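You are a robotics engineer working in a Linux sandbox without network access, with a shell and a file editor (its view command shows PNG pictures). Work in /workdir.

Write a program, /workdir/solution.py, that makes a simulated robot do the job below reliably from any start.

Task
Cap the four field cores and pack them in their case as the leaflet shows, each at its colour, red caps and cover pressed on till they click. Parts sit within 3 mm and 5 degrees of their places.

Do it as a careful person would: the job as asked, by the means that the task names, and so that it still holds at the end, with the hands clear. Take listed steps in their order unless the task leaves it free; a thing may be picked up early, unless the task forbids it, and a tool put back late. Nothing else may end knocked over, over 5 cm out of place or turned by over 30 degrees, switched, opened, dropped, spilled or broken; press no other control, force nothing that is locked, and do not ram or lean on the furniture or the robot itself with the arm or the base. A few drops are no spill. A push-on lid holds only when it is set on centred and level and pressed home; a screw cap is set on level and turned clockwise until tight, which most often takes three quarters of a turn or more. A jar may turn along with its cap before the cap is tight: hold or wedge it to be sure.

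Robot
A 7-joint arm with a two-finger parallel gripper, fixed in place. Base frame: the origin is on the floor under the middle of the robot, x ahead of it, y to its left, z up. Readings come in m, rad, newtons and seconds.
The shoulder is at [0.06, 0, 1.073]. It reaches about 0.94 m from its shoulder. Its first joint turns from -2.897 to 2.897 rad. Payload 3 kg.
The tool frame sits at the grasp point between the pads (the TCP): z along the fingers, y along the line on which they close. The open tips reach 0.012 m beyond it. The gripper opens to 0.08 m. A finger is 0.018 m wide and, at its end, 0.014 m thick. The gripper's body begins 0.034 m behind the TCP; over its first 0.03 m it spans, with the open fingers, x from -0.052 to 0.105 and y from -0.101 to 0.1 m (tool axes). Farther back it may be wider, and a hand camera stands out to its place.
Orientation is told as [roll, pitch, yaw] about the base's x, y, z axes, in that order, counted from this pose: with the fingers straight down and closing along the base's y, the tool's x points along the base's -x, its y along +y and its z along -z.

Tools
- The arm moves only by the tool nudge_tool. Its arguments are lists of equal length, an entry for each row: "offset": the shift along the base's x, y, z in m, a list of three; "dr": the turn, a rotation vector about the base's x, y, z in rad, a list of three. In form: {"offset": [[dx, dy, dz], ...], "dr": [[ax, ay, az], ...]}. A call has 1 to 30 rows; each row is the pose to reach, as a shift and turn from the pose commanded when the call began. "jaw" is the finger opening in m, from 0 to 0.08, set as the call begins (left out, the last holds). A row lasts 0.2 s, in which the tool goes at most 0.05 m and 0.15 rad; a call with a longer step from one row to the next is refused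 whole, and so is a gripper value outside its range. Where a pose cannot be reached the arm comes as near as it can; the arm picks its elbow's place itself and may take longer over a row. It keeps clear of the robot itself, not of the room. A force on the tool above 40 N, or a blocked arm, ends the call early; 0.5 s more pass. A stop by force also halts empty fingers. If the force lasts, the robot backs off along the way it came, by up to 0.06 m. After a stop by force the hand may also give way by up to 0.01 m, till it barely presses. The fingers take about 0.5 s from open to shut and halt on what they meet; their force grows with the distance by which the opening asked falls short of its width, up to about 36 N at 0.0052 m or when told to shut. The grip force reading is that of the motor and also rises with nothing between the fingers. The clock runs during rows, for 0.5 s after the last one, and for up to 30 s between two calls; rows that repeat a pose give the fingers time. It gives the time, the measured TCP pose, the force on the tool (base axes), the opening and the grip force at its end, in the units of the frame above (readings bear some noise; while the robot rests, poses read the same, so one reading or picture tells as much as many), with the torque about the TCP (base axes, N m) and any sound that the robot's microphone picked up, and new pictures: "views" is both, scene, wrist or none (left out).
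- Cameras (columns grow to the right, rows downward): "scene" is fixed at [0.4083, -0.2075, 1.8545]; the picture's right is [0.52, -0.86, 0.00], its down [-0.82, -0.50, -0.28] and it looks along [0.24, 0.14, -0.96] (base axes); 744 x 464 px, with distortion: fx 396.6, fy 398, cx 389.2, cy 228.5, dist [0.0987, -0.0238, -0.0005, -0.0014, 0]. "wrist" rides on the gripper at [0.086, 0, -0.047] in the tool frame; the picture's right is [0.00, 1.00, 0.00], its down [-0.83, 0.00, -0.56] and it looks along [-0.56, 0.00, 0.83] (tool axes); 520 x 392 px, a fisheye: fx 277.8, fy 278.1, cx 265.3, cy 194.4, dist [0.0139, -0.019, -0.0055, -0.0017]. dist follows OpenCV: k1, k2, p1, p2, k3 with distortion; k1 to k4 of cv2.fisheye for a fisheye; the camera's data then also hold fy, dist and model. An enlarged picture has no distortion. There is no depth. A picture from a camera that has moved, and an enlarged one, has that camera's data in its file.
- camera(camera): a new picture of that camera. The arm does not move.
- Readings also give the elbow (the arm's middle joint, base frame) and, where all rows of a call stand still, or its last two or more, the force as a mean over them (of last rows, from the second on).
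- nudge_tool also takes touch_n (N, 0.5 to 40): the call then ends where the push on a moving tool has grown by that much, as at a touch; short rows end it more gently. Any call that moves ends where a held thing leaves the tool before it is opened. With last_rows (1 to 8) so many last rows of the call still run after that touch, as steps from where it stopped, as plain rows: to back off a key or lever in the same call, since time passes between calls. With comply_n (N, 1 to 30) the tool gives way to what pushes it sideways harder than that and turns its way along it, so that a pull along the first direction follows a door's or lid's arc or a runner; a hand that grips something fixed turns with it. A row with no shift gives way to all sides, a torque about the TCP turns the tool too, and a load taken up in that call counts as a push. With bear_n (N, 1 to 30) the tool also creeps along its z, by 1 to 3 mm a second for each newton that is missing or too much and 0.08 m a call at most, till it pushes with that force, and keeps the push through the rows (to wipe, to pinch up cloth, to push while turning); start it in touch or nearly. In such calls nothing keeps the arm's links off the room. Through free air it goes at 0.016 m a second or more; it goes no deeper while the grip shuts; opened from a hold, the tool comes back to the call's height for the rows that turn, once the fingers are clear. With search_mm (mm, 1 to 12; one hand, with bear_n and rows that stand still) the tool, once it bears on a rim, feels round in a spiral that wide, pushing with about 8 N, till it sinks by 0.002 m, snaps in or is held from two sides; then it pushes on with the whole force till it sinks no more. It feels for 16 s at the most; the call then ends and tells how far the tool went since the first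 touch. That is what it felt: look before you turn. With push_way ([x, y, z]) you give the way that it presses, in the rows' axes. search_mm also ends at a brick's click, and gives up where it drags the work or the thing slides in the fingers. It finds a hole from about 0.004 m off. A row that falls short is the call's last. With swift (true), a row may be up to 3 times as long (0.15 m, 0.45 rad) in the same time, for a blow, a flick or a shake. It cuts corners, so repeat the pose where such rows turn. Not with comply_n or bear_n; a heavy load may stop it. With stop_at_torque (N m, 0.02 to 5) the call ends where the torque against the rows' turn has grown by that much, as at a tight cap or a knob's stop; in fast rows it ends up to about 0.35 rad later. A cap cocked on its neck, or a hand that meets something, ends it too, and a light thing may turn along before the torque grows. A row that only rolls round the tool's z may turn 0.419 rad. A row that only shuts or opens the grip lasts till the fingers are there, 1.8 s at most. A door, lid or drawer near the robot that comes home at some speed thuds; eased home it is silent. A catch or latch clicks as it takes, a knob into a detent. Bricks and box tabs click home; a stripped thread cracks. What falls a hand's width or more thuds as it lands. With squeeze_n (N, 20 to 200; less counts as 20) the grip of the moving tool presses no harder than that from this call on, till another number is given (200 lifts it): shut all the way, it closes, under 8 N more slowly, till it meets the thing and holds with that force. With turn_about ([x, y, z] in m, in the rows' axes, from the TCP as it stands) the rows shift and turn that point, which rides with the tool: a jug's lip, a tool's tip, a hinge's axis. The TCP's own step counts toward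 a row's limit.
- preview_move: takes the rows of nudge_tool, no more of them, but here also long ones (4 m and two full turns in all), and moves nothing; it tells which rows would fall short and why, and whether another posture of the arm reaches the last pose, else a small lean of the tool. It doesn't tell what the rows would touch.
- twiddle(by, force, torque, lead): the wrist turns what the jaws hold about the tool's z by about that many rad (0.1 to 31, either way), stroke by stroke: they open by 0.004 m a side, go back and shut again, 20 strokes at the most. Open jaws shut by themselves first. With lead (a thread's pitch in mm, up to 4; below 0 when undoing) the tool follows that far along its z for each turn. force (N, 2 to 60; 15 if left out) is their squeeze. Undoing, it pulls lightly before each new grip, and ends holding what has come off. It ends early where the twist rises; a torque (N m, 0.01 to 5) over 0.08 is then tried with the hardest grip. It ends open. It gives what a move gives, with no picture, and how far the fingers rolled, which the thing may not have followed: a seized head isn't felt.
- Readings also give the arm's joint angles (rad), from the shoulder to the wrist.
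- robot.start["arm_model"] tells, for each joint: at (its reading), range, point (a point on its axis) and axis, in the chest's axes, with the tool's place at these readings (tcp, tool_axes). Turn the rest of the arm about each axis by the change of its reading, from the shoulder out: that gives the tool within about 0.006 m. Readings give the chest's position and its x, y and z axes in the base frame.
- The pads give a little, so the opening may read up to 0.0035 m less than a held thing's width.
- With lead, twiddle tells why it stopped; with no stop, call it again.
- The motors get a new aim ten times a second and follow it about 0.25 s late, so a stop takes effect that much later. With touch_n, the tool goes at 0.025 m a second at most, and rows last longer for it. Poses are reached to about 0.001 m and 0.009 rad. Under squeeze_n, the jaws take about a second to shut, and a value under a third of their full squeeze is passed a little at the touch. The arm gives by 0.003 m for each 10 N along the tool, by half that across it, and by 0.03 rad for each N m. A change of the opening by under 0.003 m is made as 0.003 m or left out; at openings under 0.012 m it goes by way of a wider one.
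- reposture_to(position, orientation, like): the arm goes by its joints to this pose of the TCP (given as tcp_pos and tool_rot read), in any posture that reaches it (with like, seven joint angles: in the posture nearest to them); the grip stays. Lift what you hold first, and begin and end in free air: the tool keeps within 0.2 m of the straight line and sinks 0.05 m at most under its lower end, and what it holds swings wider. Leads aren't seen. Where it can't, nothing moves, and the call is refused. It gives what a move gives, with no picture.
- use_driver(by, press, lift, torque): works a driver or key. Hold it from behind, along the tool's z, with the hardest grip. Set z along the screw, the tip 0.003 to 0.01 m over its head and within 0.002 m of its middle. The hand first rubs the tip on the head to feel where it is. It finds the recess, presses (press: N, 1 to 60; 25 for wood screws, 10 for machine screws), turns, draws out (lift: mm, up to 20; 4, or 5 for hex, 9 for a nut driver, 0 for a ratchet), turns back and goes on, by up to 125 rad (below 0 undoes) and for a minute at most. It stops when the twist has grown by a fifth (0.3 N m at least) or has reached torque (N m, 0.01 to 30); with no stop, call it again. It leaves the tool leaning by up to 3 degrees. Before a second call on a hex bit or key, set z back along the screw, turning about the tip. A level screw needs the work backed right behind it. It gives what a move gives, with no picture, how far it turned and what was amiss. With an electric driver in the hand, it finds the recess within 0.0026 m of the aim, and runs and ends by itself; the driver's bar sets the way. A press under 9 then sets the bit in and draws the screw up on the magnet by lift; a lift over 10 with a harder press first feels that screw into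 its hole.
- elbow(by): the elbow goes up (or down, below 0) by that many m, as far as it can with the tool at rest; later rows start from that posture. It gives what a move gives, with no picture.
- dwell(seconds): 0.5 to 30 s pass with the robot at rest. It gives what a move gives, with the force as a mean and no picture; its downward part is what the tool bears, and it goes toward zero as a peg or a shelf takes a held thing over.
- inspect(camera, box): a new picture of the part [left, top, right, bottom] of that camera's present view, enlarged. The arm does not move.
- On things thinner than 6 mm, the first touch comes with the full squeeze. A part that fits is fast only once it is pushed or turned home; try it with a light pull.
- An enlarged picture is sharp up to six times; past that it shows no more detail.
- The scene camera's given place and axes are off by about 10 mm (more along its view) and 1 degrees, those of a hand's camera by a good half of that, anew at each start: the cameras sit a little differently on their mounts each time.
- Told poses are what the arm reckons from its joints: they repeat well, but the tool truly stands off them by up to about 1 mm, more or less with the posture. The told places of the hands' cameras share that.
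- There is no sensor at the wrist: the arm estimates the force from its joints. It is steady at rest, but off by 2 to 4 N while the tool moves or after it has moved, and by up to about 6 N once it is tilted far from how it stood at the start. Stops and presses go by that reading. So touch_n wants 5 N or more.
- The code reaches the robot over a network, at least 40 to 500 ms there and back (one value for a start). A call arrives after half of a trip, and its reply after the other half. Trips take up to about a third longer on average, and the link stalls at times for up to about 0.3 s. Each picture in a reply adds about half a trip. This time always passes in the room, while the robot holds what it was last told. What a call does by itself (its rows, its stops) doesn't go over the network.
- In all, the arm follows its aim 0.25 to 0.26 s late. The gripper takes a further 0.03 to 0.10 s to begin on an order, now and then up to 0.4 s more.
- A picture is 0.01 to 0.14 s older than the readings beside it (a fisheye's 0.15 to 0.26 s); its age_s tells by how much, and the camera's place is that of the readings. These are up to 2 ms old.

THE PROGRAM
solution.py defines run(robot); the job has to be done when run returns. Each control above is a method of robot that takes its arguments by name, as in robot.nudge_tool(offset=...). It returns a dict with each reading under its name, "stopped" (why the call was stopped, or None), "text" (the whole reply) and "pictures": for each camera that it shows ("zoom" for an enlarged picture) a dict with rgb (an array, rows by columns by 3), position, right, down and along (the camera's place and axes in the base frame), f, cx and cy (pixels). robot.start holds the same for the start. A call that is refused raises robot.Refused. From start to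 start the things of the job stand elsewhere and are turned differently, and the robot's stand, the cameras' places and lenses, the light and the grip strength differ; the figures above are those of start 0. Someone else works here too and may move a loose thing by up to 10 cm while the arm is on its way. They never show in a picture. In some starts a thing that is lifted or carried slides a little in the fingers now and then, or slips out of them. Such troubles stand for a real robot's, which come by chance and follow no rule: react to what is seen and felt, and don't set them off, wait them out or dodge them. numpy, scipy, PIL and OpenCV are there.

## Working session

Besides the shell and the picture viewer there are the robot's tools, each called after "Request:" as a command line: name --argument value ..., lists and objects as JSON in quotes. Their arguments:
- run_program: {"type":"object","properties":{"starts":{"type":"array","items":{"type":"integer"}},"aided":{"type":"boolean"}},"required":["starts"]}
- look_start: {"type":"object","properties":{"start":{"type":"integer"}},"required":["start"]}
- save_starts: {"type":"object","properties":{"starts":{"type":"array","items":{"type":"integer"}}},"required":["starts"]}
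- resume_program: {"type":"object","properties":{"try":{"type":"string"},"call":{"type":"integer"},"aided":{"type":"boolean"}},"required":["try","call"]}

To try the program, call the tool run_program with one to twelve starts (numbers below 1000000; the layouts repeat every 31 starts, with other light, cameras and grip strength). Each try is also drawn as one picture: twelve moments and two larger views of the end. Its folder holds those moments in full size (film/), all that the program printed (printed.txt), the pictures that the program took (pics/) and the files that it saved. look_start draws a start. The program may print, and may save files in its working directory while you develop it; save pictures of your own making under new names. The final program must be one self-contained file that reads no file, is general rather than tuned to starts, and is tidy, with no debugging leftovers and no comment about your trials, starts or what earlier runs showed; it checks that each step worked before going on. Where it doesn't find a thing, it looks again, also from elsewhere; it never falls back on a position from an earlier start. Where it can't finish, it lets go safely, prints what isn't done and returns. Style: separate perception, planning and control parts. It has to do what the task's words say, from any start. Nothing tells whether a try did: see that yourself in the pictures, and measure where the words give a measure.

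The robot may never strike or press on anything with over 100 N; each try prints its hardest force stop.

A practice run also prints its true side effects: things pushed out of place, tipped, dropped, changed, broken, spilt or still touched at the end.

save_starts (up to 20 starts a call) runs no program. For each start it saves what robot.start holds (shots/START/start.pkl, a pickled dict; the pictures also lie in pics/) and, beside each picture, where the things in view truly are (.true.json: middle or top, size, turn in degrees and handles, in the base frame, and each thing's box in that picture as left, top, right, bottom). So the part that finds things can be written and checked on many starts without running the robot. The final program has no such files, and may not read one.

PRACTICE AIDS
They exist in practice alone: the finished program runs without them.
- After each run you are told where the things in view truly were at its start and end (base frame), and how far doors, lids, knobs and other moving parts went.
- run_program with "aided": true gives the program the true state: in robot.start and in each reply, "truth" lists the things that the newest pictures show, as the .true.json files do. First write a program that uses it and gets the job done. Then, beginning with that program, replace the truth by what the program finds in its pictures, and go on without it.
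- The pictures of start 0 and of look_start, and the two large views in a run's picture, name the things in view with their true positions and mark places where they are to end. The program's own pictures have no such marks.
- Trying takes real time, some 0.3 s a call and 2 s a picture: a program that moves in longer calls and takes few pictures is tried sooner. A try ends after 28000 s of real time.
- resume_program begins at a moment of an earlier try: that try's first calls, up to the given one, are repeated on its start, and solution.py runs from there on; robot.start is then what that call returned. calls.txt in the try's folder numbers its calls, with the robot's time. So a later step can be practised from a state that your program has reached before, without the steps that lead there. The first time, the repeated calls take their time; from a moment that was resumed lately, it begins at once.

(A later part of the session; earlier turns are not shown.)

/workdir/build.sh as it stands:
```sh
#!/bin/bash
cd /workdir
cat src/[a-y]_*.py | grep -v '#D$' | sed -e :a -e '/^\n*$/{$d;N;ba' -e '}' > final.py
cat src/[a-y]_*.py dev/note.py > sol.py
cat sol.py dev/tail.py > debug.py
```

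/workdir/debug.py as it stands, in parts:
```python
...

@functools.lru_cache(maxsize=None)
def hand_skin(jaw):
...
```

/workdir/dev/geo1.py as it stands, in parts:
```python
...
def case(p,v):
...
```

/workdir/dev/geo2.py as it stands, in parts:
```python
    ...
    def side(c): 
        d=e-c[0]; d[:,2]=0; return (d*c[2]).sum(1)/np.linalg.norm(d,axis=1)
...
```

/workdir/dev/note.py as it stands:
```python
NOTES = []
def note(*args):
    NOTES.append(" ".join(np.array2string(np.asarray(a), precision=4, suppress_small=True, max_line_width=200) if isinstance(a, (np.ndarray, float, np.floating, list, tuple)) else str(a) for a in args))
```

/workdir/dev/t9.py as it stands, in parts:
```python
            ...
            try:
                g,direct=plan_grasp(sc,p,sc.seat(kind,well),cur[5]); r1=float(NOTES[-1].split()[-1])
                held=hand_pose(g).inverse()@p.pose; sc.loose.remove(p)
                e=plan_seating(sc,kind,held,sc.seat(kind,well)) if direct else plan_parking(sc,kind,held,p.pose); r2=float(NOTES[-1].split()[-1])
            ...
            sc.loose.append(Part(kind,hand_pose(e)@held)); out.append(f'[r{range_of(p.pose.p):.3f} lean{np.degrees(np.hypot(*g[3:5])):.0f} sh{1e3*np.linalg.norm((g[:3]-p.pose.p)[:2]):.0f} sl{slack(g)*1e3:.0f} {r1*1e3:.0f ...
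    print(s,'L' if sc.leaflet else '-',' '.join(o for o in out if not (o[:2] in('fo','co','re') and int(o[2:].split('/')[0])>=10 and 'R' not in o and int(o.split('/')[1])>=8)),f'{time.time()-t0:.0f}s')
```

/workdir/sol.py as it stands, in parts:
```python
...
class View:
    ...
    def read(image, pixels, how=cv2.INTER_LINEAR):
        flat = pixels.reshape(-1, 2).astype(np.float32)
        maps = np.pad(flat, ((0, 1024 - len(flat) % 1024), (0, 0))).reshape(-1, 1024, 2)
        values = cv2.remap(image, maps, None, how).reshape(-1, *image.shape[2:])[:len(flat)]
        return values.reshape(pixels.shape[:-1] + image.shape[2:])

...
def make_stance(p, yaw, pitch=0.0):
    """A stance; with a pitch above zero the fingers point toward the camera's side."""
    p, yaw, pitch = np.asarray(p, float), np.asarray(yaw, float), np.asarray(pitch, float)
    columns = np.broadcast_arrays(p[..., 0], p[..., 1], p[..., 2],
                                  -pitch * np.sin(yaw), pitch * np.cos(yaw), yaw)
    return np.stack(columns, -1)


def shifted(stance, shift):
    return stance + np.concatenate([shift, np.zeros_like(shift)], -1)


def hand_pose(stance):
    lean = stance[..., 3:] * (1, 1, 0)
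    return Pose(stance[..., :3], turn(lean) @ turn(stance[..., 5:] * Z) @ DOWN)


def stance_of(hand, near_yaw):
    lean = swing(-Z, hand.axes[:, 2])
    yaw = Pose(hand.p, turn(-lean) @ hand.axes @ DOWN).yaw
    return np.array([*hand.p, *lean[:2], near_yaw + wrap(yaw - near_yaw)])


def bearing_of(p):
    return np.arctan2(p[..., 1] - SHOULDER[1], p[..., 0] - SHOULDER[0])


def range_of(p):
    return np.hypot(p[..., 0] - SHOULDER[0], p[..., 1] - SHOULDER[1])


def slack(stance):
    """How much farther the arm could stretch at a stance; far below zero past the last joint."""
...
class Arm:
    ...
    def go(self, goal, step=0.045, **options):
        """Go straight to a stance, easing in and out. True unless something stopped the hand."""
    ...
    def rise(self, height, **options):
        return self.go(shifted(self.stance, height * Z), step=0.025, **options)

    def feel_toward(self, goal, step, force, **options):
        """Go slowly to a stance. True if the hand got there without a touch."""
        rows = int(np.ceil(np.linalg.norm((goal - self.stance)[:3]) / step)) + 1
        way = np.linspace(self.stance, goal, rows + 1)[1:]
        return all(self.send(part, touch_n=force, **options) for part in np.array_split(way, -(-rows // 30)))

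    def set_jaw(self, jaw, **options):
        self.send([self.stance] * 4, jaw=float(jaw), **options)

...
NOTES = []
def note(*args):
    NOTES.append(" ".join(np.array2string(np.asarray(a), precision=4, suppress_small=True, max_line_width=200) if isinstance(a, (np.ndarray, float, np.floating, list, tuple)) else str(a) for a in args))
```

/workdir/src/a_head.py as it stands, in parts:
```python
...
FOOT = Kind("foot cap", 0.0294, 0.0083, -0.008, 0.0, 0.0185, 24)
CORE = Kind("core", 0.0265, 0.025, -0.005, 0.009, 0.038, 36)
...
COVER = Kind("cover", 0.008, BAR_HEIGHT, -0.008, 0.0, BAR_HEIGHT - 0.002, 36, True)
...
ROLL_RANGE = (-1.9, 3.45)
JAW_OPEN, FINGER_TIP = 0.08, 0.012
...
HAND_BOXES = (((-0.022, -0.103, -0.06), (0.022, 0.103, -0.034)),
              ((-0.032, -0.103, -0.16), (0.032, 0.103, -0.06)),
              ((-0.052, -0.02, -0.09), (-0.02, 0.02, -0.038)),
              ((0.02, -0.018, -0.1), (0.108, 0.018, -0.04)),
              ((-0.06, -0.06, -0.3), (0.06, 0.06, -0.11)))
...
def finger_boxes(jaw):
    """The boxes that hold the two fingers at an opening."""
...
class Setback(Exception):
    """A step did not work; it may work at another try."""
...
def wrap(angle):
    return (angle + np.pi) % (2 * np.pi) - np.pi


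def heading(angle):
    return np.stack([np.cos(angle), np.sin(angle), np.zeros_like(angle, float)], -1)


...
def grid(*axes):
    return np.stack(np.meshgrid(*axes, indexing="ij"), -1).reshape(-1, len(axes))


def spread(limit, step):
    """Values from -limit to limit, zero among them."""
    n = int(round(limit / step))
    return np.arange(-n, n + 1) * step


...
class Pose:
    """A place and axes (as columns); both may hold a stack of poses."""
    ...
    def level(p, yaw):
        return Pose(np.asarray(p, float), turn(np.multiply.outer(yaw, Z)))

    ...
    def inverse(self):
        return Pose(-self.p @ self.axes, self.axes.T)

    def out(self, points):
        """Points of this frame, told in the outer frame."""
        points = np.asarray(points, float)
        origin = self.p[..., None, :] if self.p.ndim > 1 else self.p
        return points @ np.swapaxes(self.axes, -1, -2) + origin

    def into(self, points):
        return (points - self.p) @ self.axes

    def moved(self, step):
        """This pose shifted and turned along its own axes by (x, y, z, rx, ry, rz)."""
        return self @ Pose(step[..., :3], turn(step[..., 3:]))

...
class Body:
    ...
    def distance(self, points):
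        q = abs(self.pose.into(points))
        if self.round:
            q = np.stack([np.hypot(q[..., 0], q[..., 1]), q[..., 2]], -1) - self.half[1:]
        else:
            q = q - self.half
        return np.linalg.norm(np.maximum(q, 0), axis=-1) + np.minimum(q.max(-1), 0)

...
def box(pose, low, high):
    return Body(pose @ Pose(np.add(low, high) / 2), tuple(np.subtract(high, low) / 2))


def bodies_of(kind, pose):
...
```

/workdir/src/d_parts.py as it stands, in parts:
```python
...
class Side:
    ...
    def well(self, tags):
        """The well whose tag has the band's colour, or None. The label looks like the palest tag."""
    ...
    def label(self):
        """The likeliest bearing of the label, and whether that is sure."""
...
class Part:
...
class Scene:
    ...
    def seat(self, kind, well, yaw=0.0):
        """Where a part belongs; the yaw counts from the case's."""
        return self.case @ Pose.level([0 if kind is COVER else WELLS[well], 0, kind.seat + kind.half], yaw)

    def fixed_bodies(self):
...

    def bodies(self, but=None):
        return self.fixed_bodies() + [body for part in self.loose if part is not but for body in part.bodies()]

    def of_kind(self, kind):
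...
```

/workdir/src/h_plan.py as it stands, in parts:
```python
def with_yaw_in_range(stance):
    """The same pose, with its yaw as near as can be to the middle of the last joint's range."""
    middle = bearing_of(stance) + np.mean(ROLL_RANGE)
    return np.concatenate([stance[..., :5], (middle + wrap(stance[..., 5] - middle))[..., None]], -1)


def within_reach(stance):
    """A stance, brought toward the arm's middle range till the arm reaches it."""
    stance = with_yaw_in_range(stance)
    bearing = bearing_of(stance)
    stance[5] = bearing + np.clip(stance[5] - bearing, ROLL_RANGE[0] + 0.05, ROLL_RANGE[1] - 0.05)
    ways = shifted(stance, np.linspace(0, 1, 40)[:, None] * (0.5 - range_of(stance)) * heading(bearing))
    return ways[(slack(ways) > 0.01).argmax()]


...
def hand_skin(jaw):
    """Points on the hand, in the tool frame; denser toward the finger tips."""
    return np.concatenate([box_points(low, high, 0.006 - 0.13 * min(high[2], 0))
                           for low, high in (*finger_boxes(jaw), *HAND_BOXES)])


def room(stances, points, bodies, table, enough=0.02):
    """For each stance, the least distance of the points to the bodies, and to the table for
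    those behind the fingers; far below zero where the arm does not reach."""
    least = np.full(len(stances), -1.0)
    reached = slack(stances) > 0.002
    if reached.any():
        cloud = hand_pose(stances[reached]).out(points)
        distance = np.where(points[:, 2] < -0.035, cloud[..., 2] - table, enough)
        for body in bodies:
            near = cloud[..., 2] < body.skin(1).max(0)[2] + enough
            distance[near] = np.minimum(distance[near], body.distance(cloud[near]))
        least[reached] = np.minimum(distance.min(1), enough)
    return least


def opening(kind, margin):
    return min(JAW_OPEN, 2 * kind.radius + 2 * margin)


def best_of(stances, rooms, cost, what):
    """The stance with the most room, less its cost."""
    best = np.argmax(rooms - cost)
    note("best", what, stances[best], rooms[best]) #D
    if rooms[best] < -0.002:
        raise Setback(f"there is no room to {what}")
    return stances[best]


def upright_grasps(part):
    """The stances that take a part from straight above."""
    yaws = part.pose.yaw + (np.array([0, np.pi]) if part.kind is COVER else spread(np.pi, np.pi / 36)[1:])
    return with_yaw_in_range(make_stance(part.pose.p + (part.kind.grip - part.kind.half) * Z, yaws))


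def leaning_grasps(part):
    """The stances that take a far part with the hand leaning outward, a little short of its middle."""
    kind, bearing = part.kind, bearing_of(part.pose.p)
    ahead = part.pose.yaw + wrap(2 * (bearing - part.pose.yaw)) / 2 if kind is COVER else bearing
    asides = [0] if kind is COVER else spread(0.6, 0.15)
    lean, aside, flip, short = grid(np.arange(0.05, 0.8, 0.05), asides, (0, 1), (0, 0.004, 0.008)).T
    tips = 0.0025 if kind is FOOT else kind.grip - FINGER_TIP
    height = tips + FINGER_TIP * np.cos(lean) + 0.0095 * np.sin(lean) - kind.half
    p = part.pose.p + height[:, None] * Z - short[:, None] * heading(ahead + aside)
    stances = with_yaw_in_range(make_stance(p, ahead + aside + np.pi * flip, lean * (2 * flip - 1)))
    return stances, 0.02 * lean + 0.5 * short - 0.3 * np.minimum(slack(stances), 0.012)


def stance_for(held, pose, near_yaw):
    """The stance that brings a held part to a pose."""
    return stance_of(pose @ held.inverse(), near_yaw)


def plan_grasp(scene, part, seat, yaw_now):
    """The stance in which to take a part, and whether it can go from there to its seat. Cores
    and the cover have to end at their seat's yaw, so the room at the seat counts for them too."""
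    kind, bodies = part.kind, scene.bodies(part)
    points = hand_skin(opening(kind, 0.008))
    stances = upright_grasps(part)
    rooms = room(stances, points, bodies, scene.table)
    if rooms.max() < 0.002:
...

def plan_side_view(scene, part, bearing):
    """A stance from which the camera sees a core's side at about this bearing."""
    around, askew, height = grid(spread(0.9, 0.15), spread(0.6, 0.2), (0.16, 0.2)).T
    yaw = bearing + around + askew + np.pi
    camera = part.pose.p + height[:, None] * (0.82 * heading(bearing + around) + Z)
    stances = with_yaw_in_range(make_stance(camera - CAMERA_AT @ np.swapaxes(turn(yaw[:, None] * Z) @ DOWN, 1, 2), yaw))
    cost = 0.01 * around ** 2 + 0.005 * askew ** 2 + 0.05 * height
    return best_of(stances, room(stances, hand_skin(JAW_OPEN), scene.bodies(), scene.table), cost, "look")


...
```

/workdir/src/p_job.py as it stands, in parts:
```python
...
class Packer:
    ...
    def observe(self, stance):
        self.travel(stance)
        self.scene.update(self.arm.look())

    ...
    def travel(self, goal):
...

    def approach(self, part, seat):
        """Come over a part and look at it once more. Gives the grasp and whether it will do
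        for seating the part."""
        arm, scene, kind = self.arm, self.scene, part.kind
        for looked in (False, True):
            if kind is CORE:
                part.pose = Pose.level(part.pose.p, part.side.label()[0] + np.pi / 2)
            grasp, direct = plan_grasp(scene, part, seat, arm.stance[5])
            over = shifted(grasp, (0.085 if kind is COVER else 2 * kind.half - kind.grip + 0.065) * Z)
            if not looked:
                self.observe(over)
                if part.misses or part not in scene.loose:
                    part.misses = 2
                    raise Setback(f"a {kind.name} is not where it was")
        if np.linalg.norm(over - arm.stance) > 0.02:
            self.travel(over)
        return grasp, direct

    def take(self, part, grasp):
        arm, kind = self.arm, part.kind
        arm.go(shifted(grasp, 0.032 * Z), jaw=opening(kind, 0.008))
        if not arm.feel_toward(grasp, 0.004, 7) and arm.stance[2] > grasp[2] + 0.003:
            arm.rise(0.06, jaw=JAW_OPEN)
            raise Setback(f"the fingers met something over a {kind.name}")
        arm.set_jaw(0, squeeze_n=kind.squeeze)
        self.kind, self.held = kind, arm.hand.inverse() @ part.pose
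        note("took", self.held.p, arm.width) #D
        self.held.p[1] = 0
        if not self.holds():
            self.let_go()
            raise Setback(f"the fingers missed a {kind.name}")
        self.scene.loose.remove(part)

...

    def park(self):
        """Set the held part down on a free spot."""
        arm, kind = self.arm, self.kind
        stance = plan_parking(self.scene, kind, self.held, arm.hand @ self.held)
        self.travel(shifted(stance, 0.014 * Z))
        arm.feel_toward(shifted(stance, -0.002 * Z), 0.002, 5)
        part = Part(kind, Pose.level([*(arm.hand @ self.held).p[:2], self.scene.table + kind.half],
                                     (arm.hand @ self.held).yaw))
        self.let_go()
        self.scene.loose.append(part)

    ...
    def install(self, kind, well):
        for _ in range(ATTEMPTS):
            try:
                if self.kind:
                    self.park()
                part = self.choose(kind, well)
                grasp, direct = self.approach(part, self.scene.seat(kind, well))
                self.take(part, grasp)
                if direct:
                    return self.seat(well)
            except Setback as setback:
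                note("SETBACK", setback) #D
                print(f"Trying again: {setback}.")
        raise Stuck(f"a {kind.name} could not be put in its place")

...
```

```bash
cd /workdir && python3 - <<'EOF'
p='src/h_plan.py'; s=open(p).read()
old=s[s.index('def best_of('):s.index('def plan_side_view')]
new='''def best_of(stances, rooms, cost, what):
    """The stance with the most room, less its cost."""
    best = np.argmax(rooms - cost)
    note("best", what, stances[best], rooms[best]) #D
    if rooms[best] < -0.002:
        raise Setback(f"there is no room to {what}")
    return stances[best]


def near_joint_end(stances):
    roll = stances[:, 5] - bearing_of(stances)
    return (roll < ROLL_RANGE[0] + 0.15) | (roll > ROLL_RANGE[1] - 0.15)


@dataclass
class Grasp:
    stance: np.ndarray
    room: float
    direct: bool        # whether the part can go to its seat in this grasp


def grasp_yaws(part):
    return part.pose.yaw + (np.array([0, np.pi]) if part.kind is COVER else spread(np.pi, np.pi / 36)[1:])


def upright_grasp(scene, part, bodies, seat, yaw_now):
    """The best grasp from straight above. A core has to end with its label to the front, so the
    room at its seat counts as well."""
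    kind, lift = part.kind, (part.kind.grip - part.kind.half) * Z
    stances = with_yaw_in_range(make_stance(part.pose.p + lift, grasp_yaws(part)))
    rooms, direct = room(stances, hand_skin(opening(kind, 0.008)), bodies, scene.table), seat is not None
    cost = 0.002 * abs(stances[:, 5] - yaw_now) + 0.004 * near_joint_end(stances)
    if direct and kind is CORE:
        ends = with_yaw_in_range(make_stance(seat.p + lift, stances[:, 5] + seat.yaw - part.pose.yaw))
        both = np.minimum(rooms, room(ends, hand_skin(opening(kind, 0.004)), bodies, scene.table))
        direct = both.max() > 0.002
        rooms, cost = (both, cost + 0.004 * near_joint_end(ends)) if direct else (rooms, cost)
    best = np.argmax(rooms - cost)
    return Grasp(stances[best], rooms[best], direct)


def leaning_grasp(scene, part, bodies, yaw_now):
    """The best grasp of a far part: the hand leans outward about the closing line, and with
    more strain also a little across it, and stays a little short of the part's middle."""
    kind = part.kind
    yaw, pitch, strain = grid(grasp_yaws(part), np.arange(0, 0.75, 0.05), (0, 0.5, 1)).T
    ahead, aside = heading(yaw), heading(yaw + np.pi / 2)
    outward = heading(bearing_of(part.pose.p))
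    along, across = (np.clip(3 * axis @ outward, -1, 1)[:, None] for axis in (ahead, aside))
    lean = pitch[:, None] * np.sign(along) * ahead + strain[:, None] * across * aside * (0.1 if kind is FOOT else 0.05)
    short = strain[:, None] * (0.008 * along * ahead + 0.005 * across * aside)
    stances = with_yaw_in_range(np.column_stack([(part.pose.p - short) * (X + Y), np.cross(lean, Z)[:, :2], yaw]))
    tips = grid((-0.0095, 0.0095), np.array([-1, 1]) * (opening(kind, 0.011) / 2 + 0.014), [FINGER_TIP])
    gap = 0.0025 if kind is FOOT else kind.grip - FINGER_TIP
    stances[:, 2] = part.pose.p[2] - kind.half + gap - hand_pose(stances).out(tips)[..., 2].min(1)
    cost = (0.02 * pitch + 0.005 * strain - 0.4 * np.minimum(slack(stances), 0.01)
            + 0.001 * abs(stances[:, 5] - yaw_now) + 0.004 * near_joint_end(stances))
    rooms = room(stances, hand_skin(opening(kind, 0.011)), bodies, scene.table)
    best = np.argmax(np.minimum(rooms, 0.012) - cost - (rooms < 0.003))
    return Grasp(stances[best], rooms[best], False)


def plan_grasp(scene, part, seat, yaw_now, ignored=None):
    bodies = scene.bodies(part, ignored)
    grasp = upright_grasp(scene, part, bodies, seat, yaw_now)
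    if grasp.room < 0.003:
        leaning = leaning_grasp(scene, part, bodies, yaw_now)
        grasp = leaning if leaning.room > grasp.room + 0.003 else grasp
    note("grasp", part.kind.name, grasp.stance, grasp.room, grasp.direct) #D
    return grasp


def find_blocker(scene, part, yaw_now):
    """The loose thing that keeps the hand from a part, and the space that it has to leave."""
    others = sorted((other for other in scene.loose if other is not part),
                    key=lambda other: other.bodies()[0].distance(part.pose.p))
    for other in others[:3]:
        grasp = plan_grasp(scene, part, None, yaw_now, other)
        if grasp.room > 0.005:
            hand = hand_pose(grasp.stance)
            return other, [box(hand, *corners) for corners in (*HAND_BOXES, *finger_boxes(JAW_OPEN))]
    return None, []


def stance_for(held, pose, near_yaw):
    """The stance that brings a held part to a pose."""
    return stance_of(pose @ held.inverse(), near_yaw)


def placements(scene, kind, held, poses):
    """The stances that bring a held part to each of some poses, and the room just over each."""
    stances = with_yaw_in_range(np.array([stance_for(held, poses[i], 0.0) for i in range(len(poses.p))]))
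    return stances, room(shifted(stances, 0.004 * Z), hand_skin(opening(kind, 0.004)), scene.bodies(), scene.table)


def plan_seating(scene, kind, held, seat):
    """The stance in which to seat a held part; the camera likes to look along the row."""
    yaws = {CORE: [0.0], COVER: [0.0, np.pi]}.get(kind, spread(np.pi, np.pi / 24)[1:])
    stances, rooms = placements(scene, kind, held, seat.moved(grid([0], [0], [0], [0], [0], yaws)))
    cost = 0.002 * (abs(wrap(stances[:, 5] - scene.case.yaw - np.pi)) + near_joint_end(stances))
    return best_of(stances, np.minimum(rooms, 0.008), cost, f"seat a {kind.name}")


def plan_parking(scene, kind, held, pose, keep_out=()):
    """The stance in which to set a held part on a free spot of the table, in easy reach."""
    ground = cv2.convexHull(np.float32(scene.ground)[:, :2].copy())
    spots = grid(pose.p[0] + spread(0.36, 0.015), pose.p[1] + spread(0.36, 0.015), [scene.table + kind.half])
    spots = spots[(range_of(spots) < (0.81 if kind is COVER else 0.77)) & (range_of(spots) > 0.4)]
    spots = spots[[cv2.pointPolygonTest(ground, tuple(spot[:2]), True) > -0.005 for spot in spots]]
    skin = np.concatenate([body.skin(0.025) for body in bodies_of(kind, Pose.level(np.zeros(3), pose.yaw))])
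    free = np.min([body.distance(spots[:, None] + skin).min(1) for body in (*scene.bodies(), *keep_out)], 0)
    merit = 6 * np.minimum(free, 0.035) - np.linalg.norm(spots - pose.p, axis=1)
    turns = np.zeros(1) if kind is COVER else spread(1.2, 0.3)
    for spot in spots[free > 0.008][np.argsort(-merit[free > 0.008])[:30]]:
        stances, rooms = placements(scene, kind, held, Pose.level(np.tile(spot, (len(turns), 1)), pose.yaw + turns))
        if rooms.max() > 0.006:
            return best_of(stances, rooms, 0.003 * abs(turns), "park")
    raise Setback(f"there is no room to set down a {kind.name}")


'''
s=s.replace(old,new)
s=s.replace('''        distance = np.where(points[:, 2] < -0.035, cloud[..., 2] - table, enough)
        for body in bodies:
            near = cloud[..., 2] < body.skin(1).max(0)[2] + enough
            distance[near] = np.minimum(distance[near], body.distance(cloud[near]))
''','''        distance = np.where(points[:, 2] < -0.035, cloud[..., 2] - table, enough)
        low, high = cloud.min((0, 1)) - enough, cloud.max((0, 1)) + enough
        for body in bodies:
            corners = body.skin(1)
            if (corners.max(0) > low).all() and (corners.min(0) < high).all():
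                near = cloud[..., 2] < corners[:, 2].max() + enough
                distance[near] = np.minimum(distance[near], body.distance(cloud[near]))
''')
s=s.replace("np.minimum(rooms, 0.012) - cost - (rooms < 0.003))","np.minimum(rooms, 0.012) - cost * (rooms > 0.003) + (rooms > 0.003))")
open(p,'w').write(s)
p='src/d_parts.py'; s=open(p).read()
s=s.replace('''    def bodies(self, but=None):
        return self.fixed_bodies() + [body for part in self.loose if part is not but for body in part.bodies()]
''','''    def bodies(self, *but):
        return self.fixed_bodies() + [body for part in self.loose if part not in but for body in part.bodies()]
''')
open(p,'w').write(s)
p='src/p_job.py'; s=open(p).read()
old=s[s.index('    def approach(self'):s.index('        arm.set_jaw(0, squeeze_n')]
new='''    def grasp_for(self, part, seat):
        if part.kind is CORE:
            part.pose = Pose.level(part.pose.p, part.side.label()[0] + np.pi / 2)
        return plan_grasp(self.scene, part, seat, self.arm.stance[5])

    def approach(self, part, seat):
        """Come over a part, look at it once more, and give the grasp."""
        kind = part.kind
        height = 0.085 if kind is COVER else 2 * kind.half - kind.grip + 0.065
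        self.observe(within_reach(shifted(self.grasp_for(part, seat).stance, height * Z), 0.003))
        if part.misses or part not in self.scene.loose:
            part.misses = 2
            raise Setback(f"a {kind.name} is not where it was")
        grasp = self.grasp_for(part, seat)
        if grasp.room < -0.002:
            raise Setback(f"there is no room to take a {kind.name}")
        over = shifted(grasp.stance, height * Z)
        if np.linalg.norm(over - self.arm.stance) > 0.02:
            self.travel(over)
        return grasp

    def make_room(self, part):
        """If a loose thing keeps the hand from a part, set that thing aside."""
        if self.grasp_for(part, None).room < 0.003:
            other, keep_out = find_blocker(self.scene, part, self.arm.stance[5])
            if other:
                self.take(other, self.approach(other, None))
                self.park(keep_out)

    def take(self, part, grasp):
        arm, kind = self.arm, part.kind
        arm.go(shifted(grasp.stance, 0.032 * Z), jaw=opening(kind, 0.008 if grasp.direct else 0.011))
        if not arm.feel_toward(grasp.stance, 0.004, 7) and arm.stance[2] > grasp.stance[2] + 0.003:
            arm.rise(0.06, jaw=JAW_OPEN)
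            raise Setback(f"the fingers met something over a {kind.name}")
'''
s=s.replace(old,new)
s=s.replace('def park(self):','def park(self, keep_out=()):').replace('arm.hand @ self.held)\n        self.travel(shifted(stance, 0.014','arm.hand @ self.held, keep_out)\n        self.travel(shifted(stance, 0.014')
s=s.replace('''                grasp, direct = self.approach(part, self.scene.seat(kind, well))
                self.take(part, grasp)
                if direct:
''','''                self.make_room(part)
                grasp = self.approach(part, self.scene.seat(kind, well))
                self.take(part, grasp)
                if grasp.direct:
''')
open(p,'w').write(s)
p='src/h_plan.py'; s=open(p).read()
s=s.replace('def within_reach(stance):','def within_reach(stance, margin=0.01):').replace('slack(ways) > 0.01)','slack(ways) > margin)').replace('ROLL_RANGE[0] + 0.05, ROLL_RANGE[1] - 0.05','ROLL_RANGE[0] + 0.01, ROLL_RANGE[1] - 0.01')
open(p,'w').write(s)
p='dev/t9.py'; s=open(p).read()
s=s.replace('''                g,direct=plan_grasp(sc,p,sc.seat(kind,well),cur[5]); r1=float(NOTES[-1].split()[-1])
''','''                G=plan_grasp(sc,p,sc.seat(kind,well),cur[5])
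                if G.room<.003:
                    o,ko=find_blocker(sc,p,cur[5])
                    if o:
                        g=plan_grasp(sc,o,None,cur[5]).stance; held=hand_pose(g).inverse()@o.pose; sc.loose.remove(o)
                        e=plan_parking(sc,o.kind,held,o.pose,ko); sc.loose.append(Part(o.kind,hand_pose(e)@held)); out.append(f'MOVED {o.kind.name} {o.pose.into(sc.loose[-1].pose.p).round(2)}')
                        G=plan_grasp(sc,p,sc.seat(kind,well),cur[5])
                g,direct,r1=G.stance,G.direct,G.room
''').replace('>=8))','>=2))').replace('>=10 and','>=6 and')
open(p,'w').write(s)
EOF
./build.sh; cd dev; python3 t9.py
```

```text
0 - [r0.881 lean37 sh0 sl4 17] [r0.826 lean14 sh0 sl10 20] 5s
1 L  1s
2 - [r0.797 lean3 sh0 sl10 20] 9s
3 - [r0.817 lean11 sh0 sl14 13] [r0.869 lean32 sh0 sl7 12] 6s
4 - [r0.832 lean14 sh0 sl10 20] 3s
5 - MOVED cover [ 0.03 -0.01  0.  ] [r0.825 lean11 sh0 sl10 10] [r0.716 lean20 sh0 sl90 13] 16s
6 - [r0.804 lean11 sh0 sl9 15] [r0.825 lean11 sh0 sl10 20] [r0.878 lean37 sh0 sl7 17] 6s
7 - [r0.814 lean18 sh5 sl10 12] [r0.807 lean6 sh0 sl10 20] 10s
8 L  1s
9 - [r0.818 lean11 sh0 sl11 20] 4s
10 - [r0.841 lean17 sh0 sl9 20] 2s
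11 no case
12 - [r0.806 lean6 sh0 sl10 20] [r0.829 lean14 sh0 sl11 20] 8s
13 - [r0.853 lean23 sh0 sl10 20] 2s
14 -  1s
15 - [r0.801 lean6 sh0 sl10 20] [r0.734 lean17 sh0 sl61 12] 14s
16 - [r0.839 lean17 sh0 sl10 20] [r0.827 lean9 sh9 sl9 13] 6s
17 -  1s
18 L [r0.825 lean11 sh0 sl9 20] 5s
19 -  1s
20 - [r0.754 lean20 sh0 sl42 14] 7s
21 -  1s
22 - [r0.822 lean11 sh0 sl10 20] 5s
23 - [r0.808 lean9 sh0 sl11 20] [r0.879 lean37 sh0 sl6 17] 8s
24 - fo5/2 [r0.816 lean9 sh0 sl10 20] 5s
25 no case
26 - [r0.872 lean34 sh0 sl9 16] [r0.824 lean11 sh0 sl10 20] MOVED cover [-0.08 -0.    0.  ] [r0.853 lean23 sh0 sl10 20] 11s
27 - [r0.824 lean11 sh0 sl7 15] 4s
28 - [r0.689 lean23 sh0 sl108 12] 9s
29 - [r0.879 lean37 sh0 sl6 17] 1s
30 - [r0.884 lean40 sh0 sl4 13] [r0.850 lean17 sh9 sl3 3] [r0.867 lean32 sh0 sl11 20] 5s
```

```bash
cd /workdir && python3 - <<'EOF'
p='src/h_plan.py'; s=open(p).read()
s=s.replace('if grasp.room < 0.003:','if grasp.room < TIGHT:').replace('cost * (rooms > 0.003) + (rooms > 0.003))','cost * (rooms > TIGHT) + (rooms > TIGHT))').replace('if grasp.room > 0.005:','if grasp.room > 2 * TIGHT:')
s=s.replace('''@functools.lru_cache''','''TIGHT = 0.005       # less room than this round the hand is avoided where that can be done


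@functools.lru_cache''')
open(p,'w').write(s)
p='src/p_job.py'; s=open(p).read()
s=s.replace('.room < 0.003:','.room < TIGHT:')
open(p,'w').write(s)
EOF
./build.sh; cp debug.py solution.py
```

```text
(no output)
```

Request:
run_program --starts '[19]'

```text
start 19: the program ran to its end; ended at 304 s after 160 calls; force stops 2, the hardest at 40 N; side effects: none; picture: runs/011_start19/film.png
truly, at the start (base frame, m): foot cap middle [0.51, 0.271, 0.748], turned -50.0 degrees; field core middle [0.405, 0.284, 0.765], turned -124.0 degrees; foot cap middle [0.516, 0.393, 0.748], turned 75.0 degrees; field core middle [0.435, -0.146, 0.765], turned -55.0 degrees; foot cap middle [0.61, 0.292, 0.748], turned -160.0 degrees; field core middle [0.446, -0.241, 0.765], turned -149.0 degrees; foot cap middle [0.719, 0.414, 0.748], turned 153.0 degrees; field core middle [0.436, 0.17, 0.765], turned -107.0 degrees; top cap middle [0.547, -0.189, 0.746], turned -4.0 degrees; top cap middle [0.481, -0.337, 0.746], turned 8.0 degrees; top cap middle [0.682, -0.225, 0.746], turned -5.0 degrees; top cap middle [0.666, -0.377, 0.746], turned 142.0 degrees; case cover middle [0.689, 0.049, 0.786], turned -90.0 degrees; core case middle [0.549, 0.03, 0.752], turned -90.0 degrees
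truly, at the end (base frame, m): foot cap middle [0.553, -0.084, 0.764], turned -158.0 degrees; field core middle [0.405, 0.284, 0.765], turned -124.0 degrees; foot cap middle [0.561, -0.269, 0.748], turned 63.0 degrees; field core middle [0.435, -0.146, 0.765], turned -55.0 degrees; foot cap middle [0.61, 0.292, 0.748], turned -160.0 degrees; field core middle [0.446, -0.241, 0.765], turned -149.0 degrees; foot cap middle [0.719, 0.414, 0.748], turned 153.0 degrees; field core middle [0.436, 0.17, 0.765], turned -107.0 degrees; top cap middle [0.547, -0.189, 0.746], turned -4.0 degrees; top cap middle [0.481, -0.337, 0.746], turned 8.0 degrees; top cap middle [0.682, -0.225, 0.746], turned -5.0 degrees; top cap middle [0.666, -0.377, 0.746], turned 142.0 degrees; case cover middle [0.689, 0.049, 0.786], turned -90.0 degrees; core case middle [0.547, 0.029, 0.752], turned -91.0 degrees
Trying again: a foot cap does not sit right.
Trying again: a foot cap sits badly in the fingers.
Trying again: a foot cap is not where it was.
Trying again: a foot cap sits badly in the fingers.
Trying again: a foot cap is not where it was.
Trying again: a foot cap sits badly in the fingers.
Trying again: a foot cap is not where it was.
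Trying again: a foot cap sits badly in the fingers.
Stopped: a foot cap could not be put in its place. Not done: foot cap 4, foot cap 3, foot cap 2, foot cap 1, core 4, core 3, core 2, core 1, red cap 4, red cap 3, red cap 2, red cap 1, cover.
```

```bash
cd /workdir && cat > dev/n.sh <<'EOF'
#!/bin/bash
# n.sh RUN_start : the notes without detector chatter
grep -vE '^(confirm|face|leaflet) ' /workdir/runs/$1/notes.txt | sed 's/  */ /g; s/\[ /[/g; s/ \]/]/g' | cut -c1-${2:-230}
EOF
chmod +x dev/n.sh; dev/n.sh 011_start19 | sed -n '/^calibrated/,$p' | head -60
```

```text
calibrated [0.5553 0.0301 0.7635] -1.5712 [0.0007 -0.0044 -0.0011 0.0044 0.0062 0.0041] 0.8474
grasp foot cap [0.5104 0.2712 0.758 -0. -0. 3.1416] 0.0195 False
grasp foot cap [0.5104 0.2712 0.758 -0. -0. 3.1416] 0.0195 True
route 0.02 0.9533 2
#22 t51 10 {} -> [0.5101 0.2715 0.9532] [0. 0. -3.142] w 0.0799 F [1. 2. -1.] 
#23 t52 6 {} -> [0.5107 0.2705 0.8209] [0. 0. -3.142] w 0.0799 F [0. 1. -0.] 
#24 camera pic 10 
grasp foot cap [0.5089 0.2701 0.758 0. -0. 3.6652] 0.02 True
route 0.02 0.8211 2
#25 t56 7 {} -> [0.5093 0.27 0.8212] [0.002 0.002 -2.619] w 0.0799 F [-0. 0. 2.] 
#26 t57 2 {} -> [0.5082 0.2705 0.821] [0.002 0.002 -2.621] w 0.0799 F [-0. 1. 2.] 
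#27 t58 3 {'jaw': 0.0748} -> [0.5094 0.2705 0.7903] [-0.002 -0.002 -2.613] w 0.0749 F [1. -0. 1.] 
#28 t60 10 {'touch_n': 7} -> [0.5092 0.27 0.7584] [-0.002 -0.002 -2.613] w 0.0749 F [-1. 0. 0.] 
#29 t62 4 {'jaw': 0.0, 'squeeze_n': 24} -> [0.5092 0.2699 0.7583] [-0.002 -0.002 -2.622] w 0.0574 F [-0. 0. 1.] 
took [-0.0002 -0.0003 0.0105] 0.0574
best seat a foot cap [0.5552 -0.0841 0.7743 0.002 -0.002 1.5664] 0.0027
route 0.02 0.8043 2
#30 t64 3 {} -> [0.5087 0.2699 0.8041] [-0.002 -0.002 -2.622] w 0.0574 F [1. 0. 0.] 
#31 t69 24 {} -> [0.5556 -0.0845 0.8042] [-0.001 0. 1.576] w 0.0574 F [2. -0. -0.] 
#32 t70 2 {} -> [0.5547 -0.0839 0.8041] [-0.002 0. 1.56] w 0.0574 F [1. 1. 1.] 
#33 inspect pic 11 
held foot cap [0.0001 -0.0002 0.0003] 0.0053 0.7077 65
case [0.0002 -0.0005 0.0007] 0.8793 232
align [0.0003 -0.0004 0.0006 0.0014 -0.0051 0.0074]
#34 t72 4 {} -> [0.5552 -0.0838 0.7873] [-0.009 -0.003 1.567] w 0.0574 F [-1. -1. 1.] 
#35 t73 2 {} -> [0.555 -0.0846 0.7883] [-0.009 -0.003 1.567] w 0.0574 F [-0. -0. 0.] 
#36 t75 10 {'touch_n': 6} -> [0.5548 -0.084 0.78] [-0.009 -0.003 1.567] w 0.0574 F [0. 2. 2.] stopped in row 7: the force on the tool changed by as much as was asked; the commanded pose now lies on the row's line, as far along as 
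touch [-0.0002 0.0003 0.0053 0.0016 -0.0019 -0.0004] [0.2 2.3 1.7]
#37 t80 5 {'bear_n': 8, 'search_mm': 4} -> [0.5519 -0.0835 0.7764] [-0.003 0. 1.567] w 0.0574 F [1. -0. 1.] stopped in row 5: the force on the tool passed its limit at 40 N (the readings are from after the stop); the commanded pos
search [-0.0031 0.0008 0.0017 -0.0014 0.0041 -0.0004] [-0.23 0.42 8.34]
#38 t82 4 {'jaw': 0.0668} -> [0.5519 -0.0835 0.7764] [-0.003 0. 1.567] w 0.0677 F [2. -1. 1.] 
#39 t83 4 {} -> [0.5515 -0.0835 0.8114] [-0.003 0. 1.567] w 0.0673 F [-0. 0. -0.] 
#40 t84 3 {'jaw': 0.08} -> [0.5515 -0.0827 0.8414] [-0.003 0. 1.567] w 0.0799 F [1. 1. -0.] 
#41 inspect pic 12 
seated foot cap [0.0041 -0.0015 0.0016] 0.0177 0.8068 88
SETBACK a foot cap does not sit right
grasp foot cap [0.5147 0.3925 0.758 -0. 0. 1.5708] 0.02 False
grasp foot cap [0.5147 0.3925 0.758 -0. 0. 1.5708] 0.02 True
route 0.02 0.8414 2
#42 t88 17 {} -> [0.5141 0.3919 0.8411] [-0.003 0. 1.567] w 0.0799 F [1. 0. -0.] 
#43 t89 2 {} -> [0.5154 0.3926 0.8215] [0.004 -0.003 1.576] w 0.0799 F [1. 1. 0.] 
#44 camera pic 13 
grasp foot cap [0.5155 0.3928 0.758 -0. 0. 1.5708] 0.02 True
#45 t92 3 {'jaw': 0.0748} -> [0.515 0.3926 0.7891] [0. 0.004 1.569] w 0.0749 F [-0. -0. 1.] 
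#46 t94 9 {'touch_n': 7} -> [0.516 0.3928 0.7584] [0. 0.004 1.569] w 0.0749 F [0. -0. 0.] 
#47 t96 4 {'jaw': 0.0, 'squeeze_n': 24} -> [0.516 0.3927 0.7583] [0. 0.004 1.569] w 0.0578 F [0. -1. 1.] 
took [-0.0001 0.0005 0.0105] 0.0578
best seat a foot cap [0.5552 -0.084 0.7743 -0.004 0. 1.5686] 0.0028
route 0.02 0.8143 2
#48 t98 4 {} -> [0.5159 0.3931 0.8144] [0. 0.004 1.569] w 0.0578 F [1. -2. -0.] 
#49 t103 22 {} -> [0.5554 -0.0842 0.8148] [0. 0.002 1.569] w 0.0578 F [0. 2. 2.] 
#50 t104 2 {} -> [0.5545 -0.084 0.804] [0. 0.002 1.569] w 0.0578 F [-1. -1. -1.] 
#51 inspect pic 14 
held foot cap [-0.0015 -0.0106 0.0038] 0.0628 0.6515 66
case [0.0004 -0.003 0.001] 0.864 228
align [-0.0015 0.0105 -0.0032 -0.057 0.0264 -0.0092]
#52 t105 2 {} -> [0.5538 -0.0736 0.8005] [0.024 0.058 1.559] w 0.0578 F [1. 1. 1.] 
#53 inspect pic 15 
held foot cap [-0.0027 -0.0046 0.002] 0.0609 0.6269 67
case [0.0007 -0.0027 0.0011] 0.8925 214
```

```bash
cd /workdir && dev/n.sh 011_start19 | grep -c pic; dev/n.sh 011_start19 | tail -1; dev/n.sh 011_start19 400| grep -m2 'stopped'; ls -l --time-style=full-iso runs/011_start19/pics/*.png | awk '{print substr($7,1,8),$9}' | sed 's#runs/011_start19/pics/##' | awk 'NR%6==1'; dev/n.sh 011_start19 170 | sed -n '/^best park/,$p' | head -14; tail -3 runs/011_start19/calls.txt | cut -c1-200
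```

```text
37
cpu 23.1245
#36 t75 10 {'touch_n': 6} -> [0.5548 -0.084 0.78] [-0.009 -0.003 1.567] w 0.0574 F [0. 2. 2.] stopped in row 7: the force on the tool changed by as much as was asked; the commanded pose now lies on the row's line, as far along as the tool got
#37 t80 5 {'bear_n': 8, 'search_mm': 4} -> [0.5519 -0.0835 0.7764] [-0.003 0. 1.567] w 0.0574 F [1. -0. 1.] stopped in row 5: the force on the tool passed its limit at 40 N (the readings are from after the stop); the commanded pose is now the measured one
00:00:00 000_scene.png
00:00:00 013_wrist.png
00:00:00 030_wrist.png
00:00:00 069_zoom.png
00:00:00 105_zoom.png
00:00:00 139_zoom.png
00:00:00 172_zoom.png
best park [0.5904 -0.2661 0.7517 -0.0243 0.0961 1.2687] 0.02
route 0.02 0.8193 2
#56 t108 2 {} -> [0.556 -0.0692 0.8189] [0.087 0.056 1.571] w 0.0578 F [0. -0. -0.] 
#57 t110 10 {} -> [0.5904 -0.2662 0.8195] [0.078 0.045 1.271] w 0.0578 F [0. 1. 0.] 
#58 t112 4 {} -> [0.5901 -0.2658 0.7654] [0.087 0.054 1.271] w 0.0578 F [1. -0. 1.] 
#59 t113 9 {'touch_n': 5} -> [0.5902 -0.2658 0.7608] [0.087 0.054 1.271] w 0.0578 F [-0. 0. 1.] stopped in row 5: the force on the tool changed by as much as was asked; t
#60 t115 4 {'jaw': 0.0668} -> [0.5903 -0.2657 0.7608] [0.087 0.054 1.271] w 0.0667 F [-0. 0. 1.] 
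#61 t116 4 {} -> [0.5902 -0.2661 0.7952] [0.087 0.052 1.271] w 0.0667 F [-1. -0. 2.] 
#62 t117 3 {'jaw': 0.08} -> [0.5904 -0.2662 0.8253] [0.087 0.054 1.271] w 0.0799 F [1. 1. 1.] 
grasp foot cap [0.5812 -0.2792 0.758 -0. -0. 1.7921] 0.02 False
grasp foot cap [0.5812 -0.2792 0.758 -0. -0. 1.7921] 0.02 True
route 0.02 0.8253 2
#63 t120 8 {} -> [0.5814 -0.2791 0.8258] [0.003 0.002 1.789] w 0.0799 F [0. 2. 1.] 
#64 t121 2 {} -> [0.5813 -0.2795 0.8211] [0. -0.005 1.787] w 0.0799 F [1. 1. 0.] 
158 299.5 s nudge_tool
159 300.7 s nudge_tool
160 303.7 s nudge_tool
```

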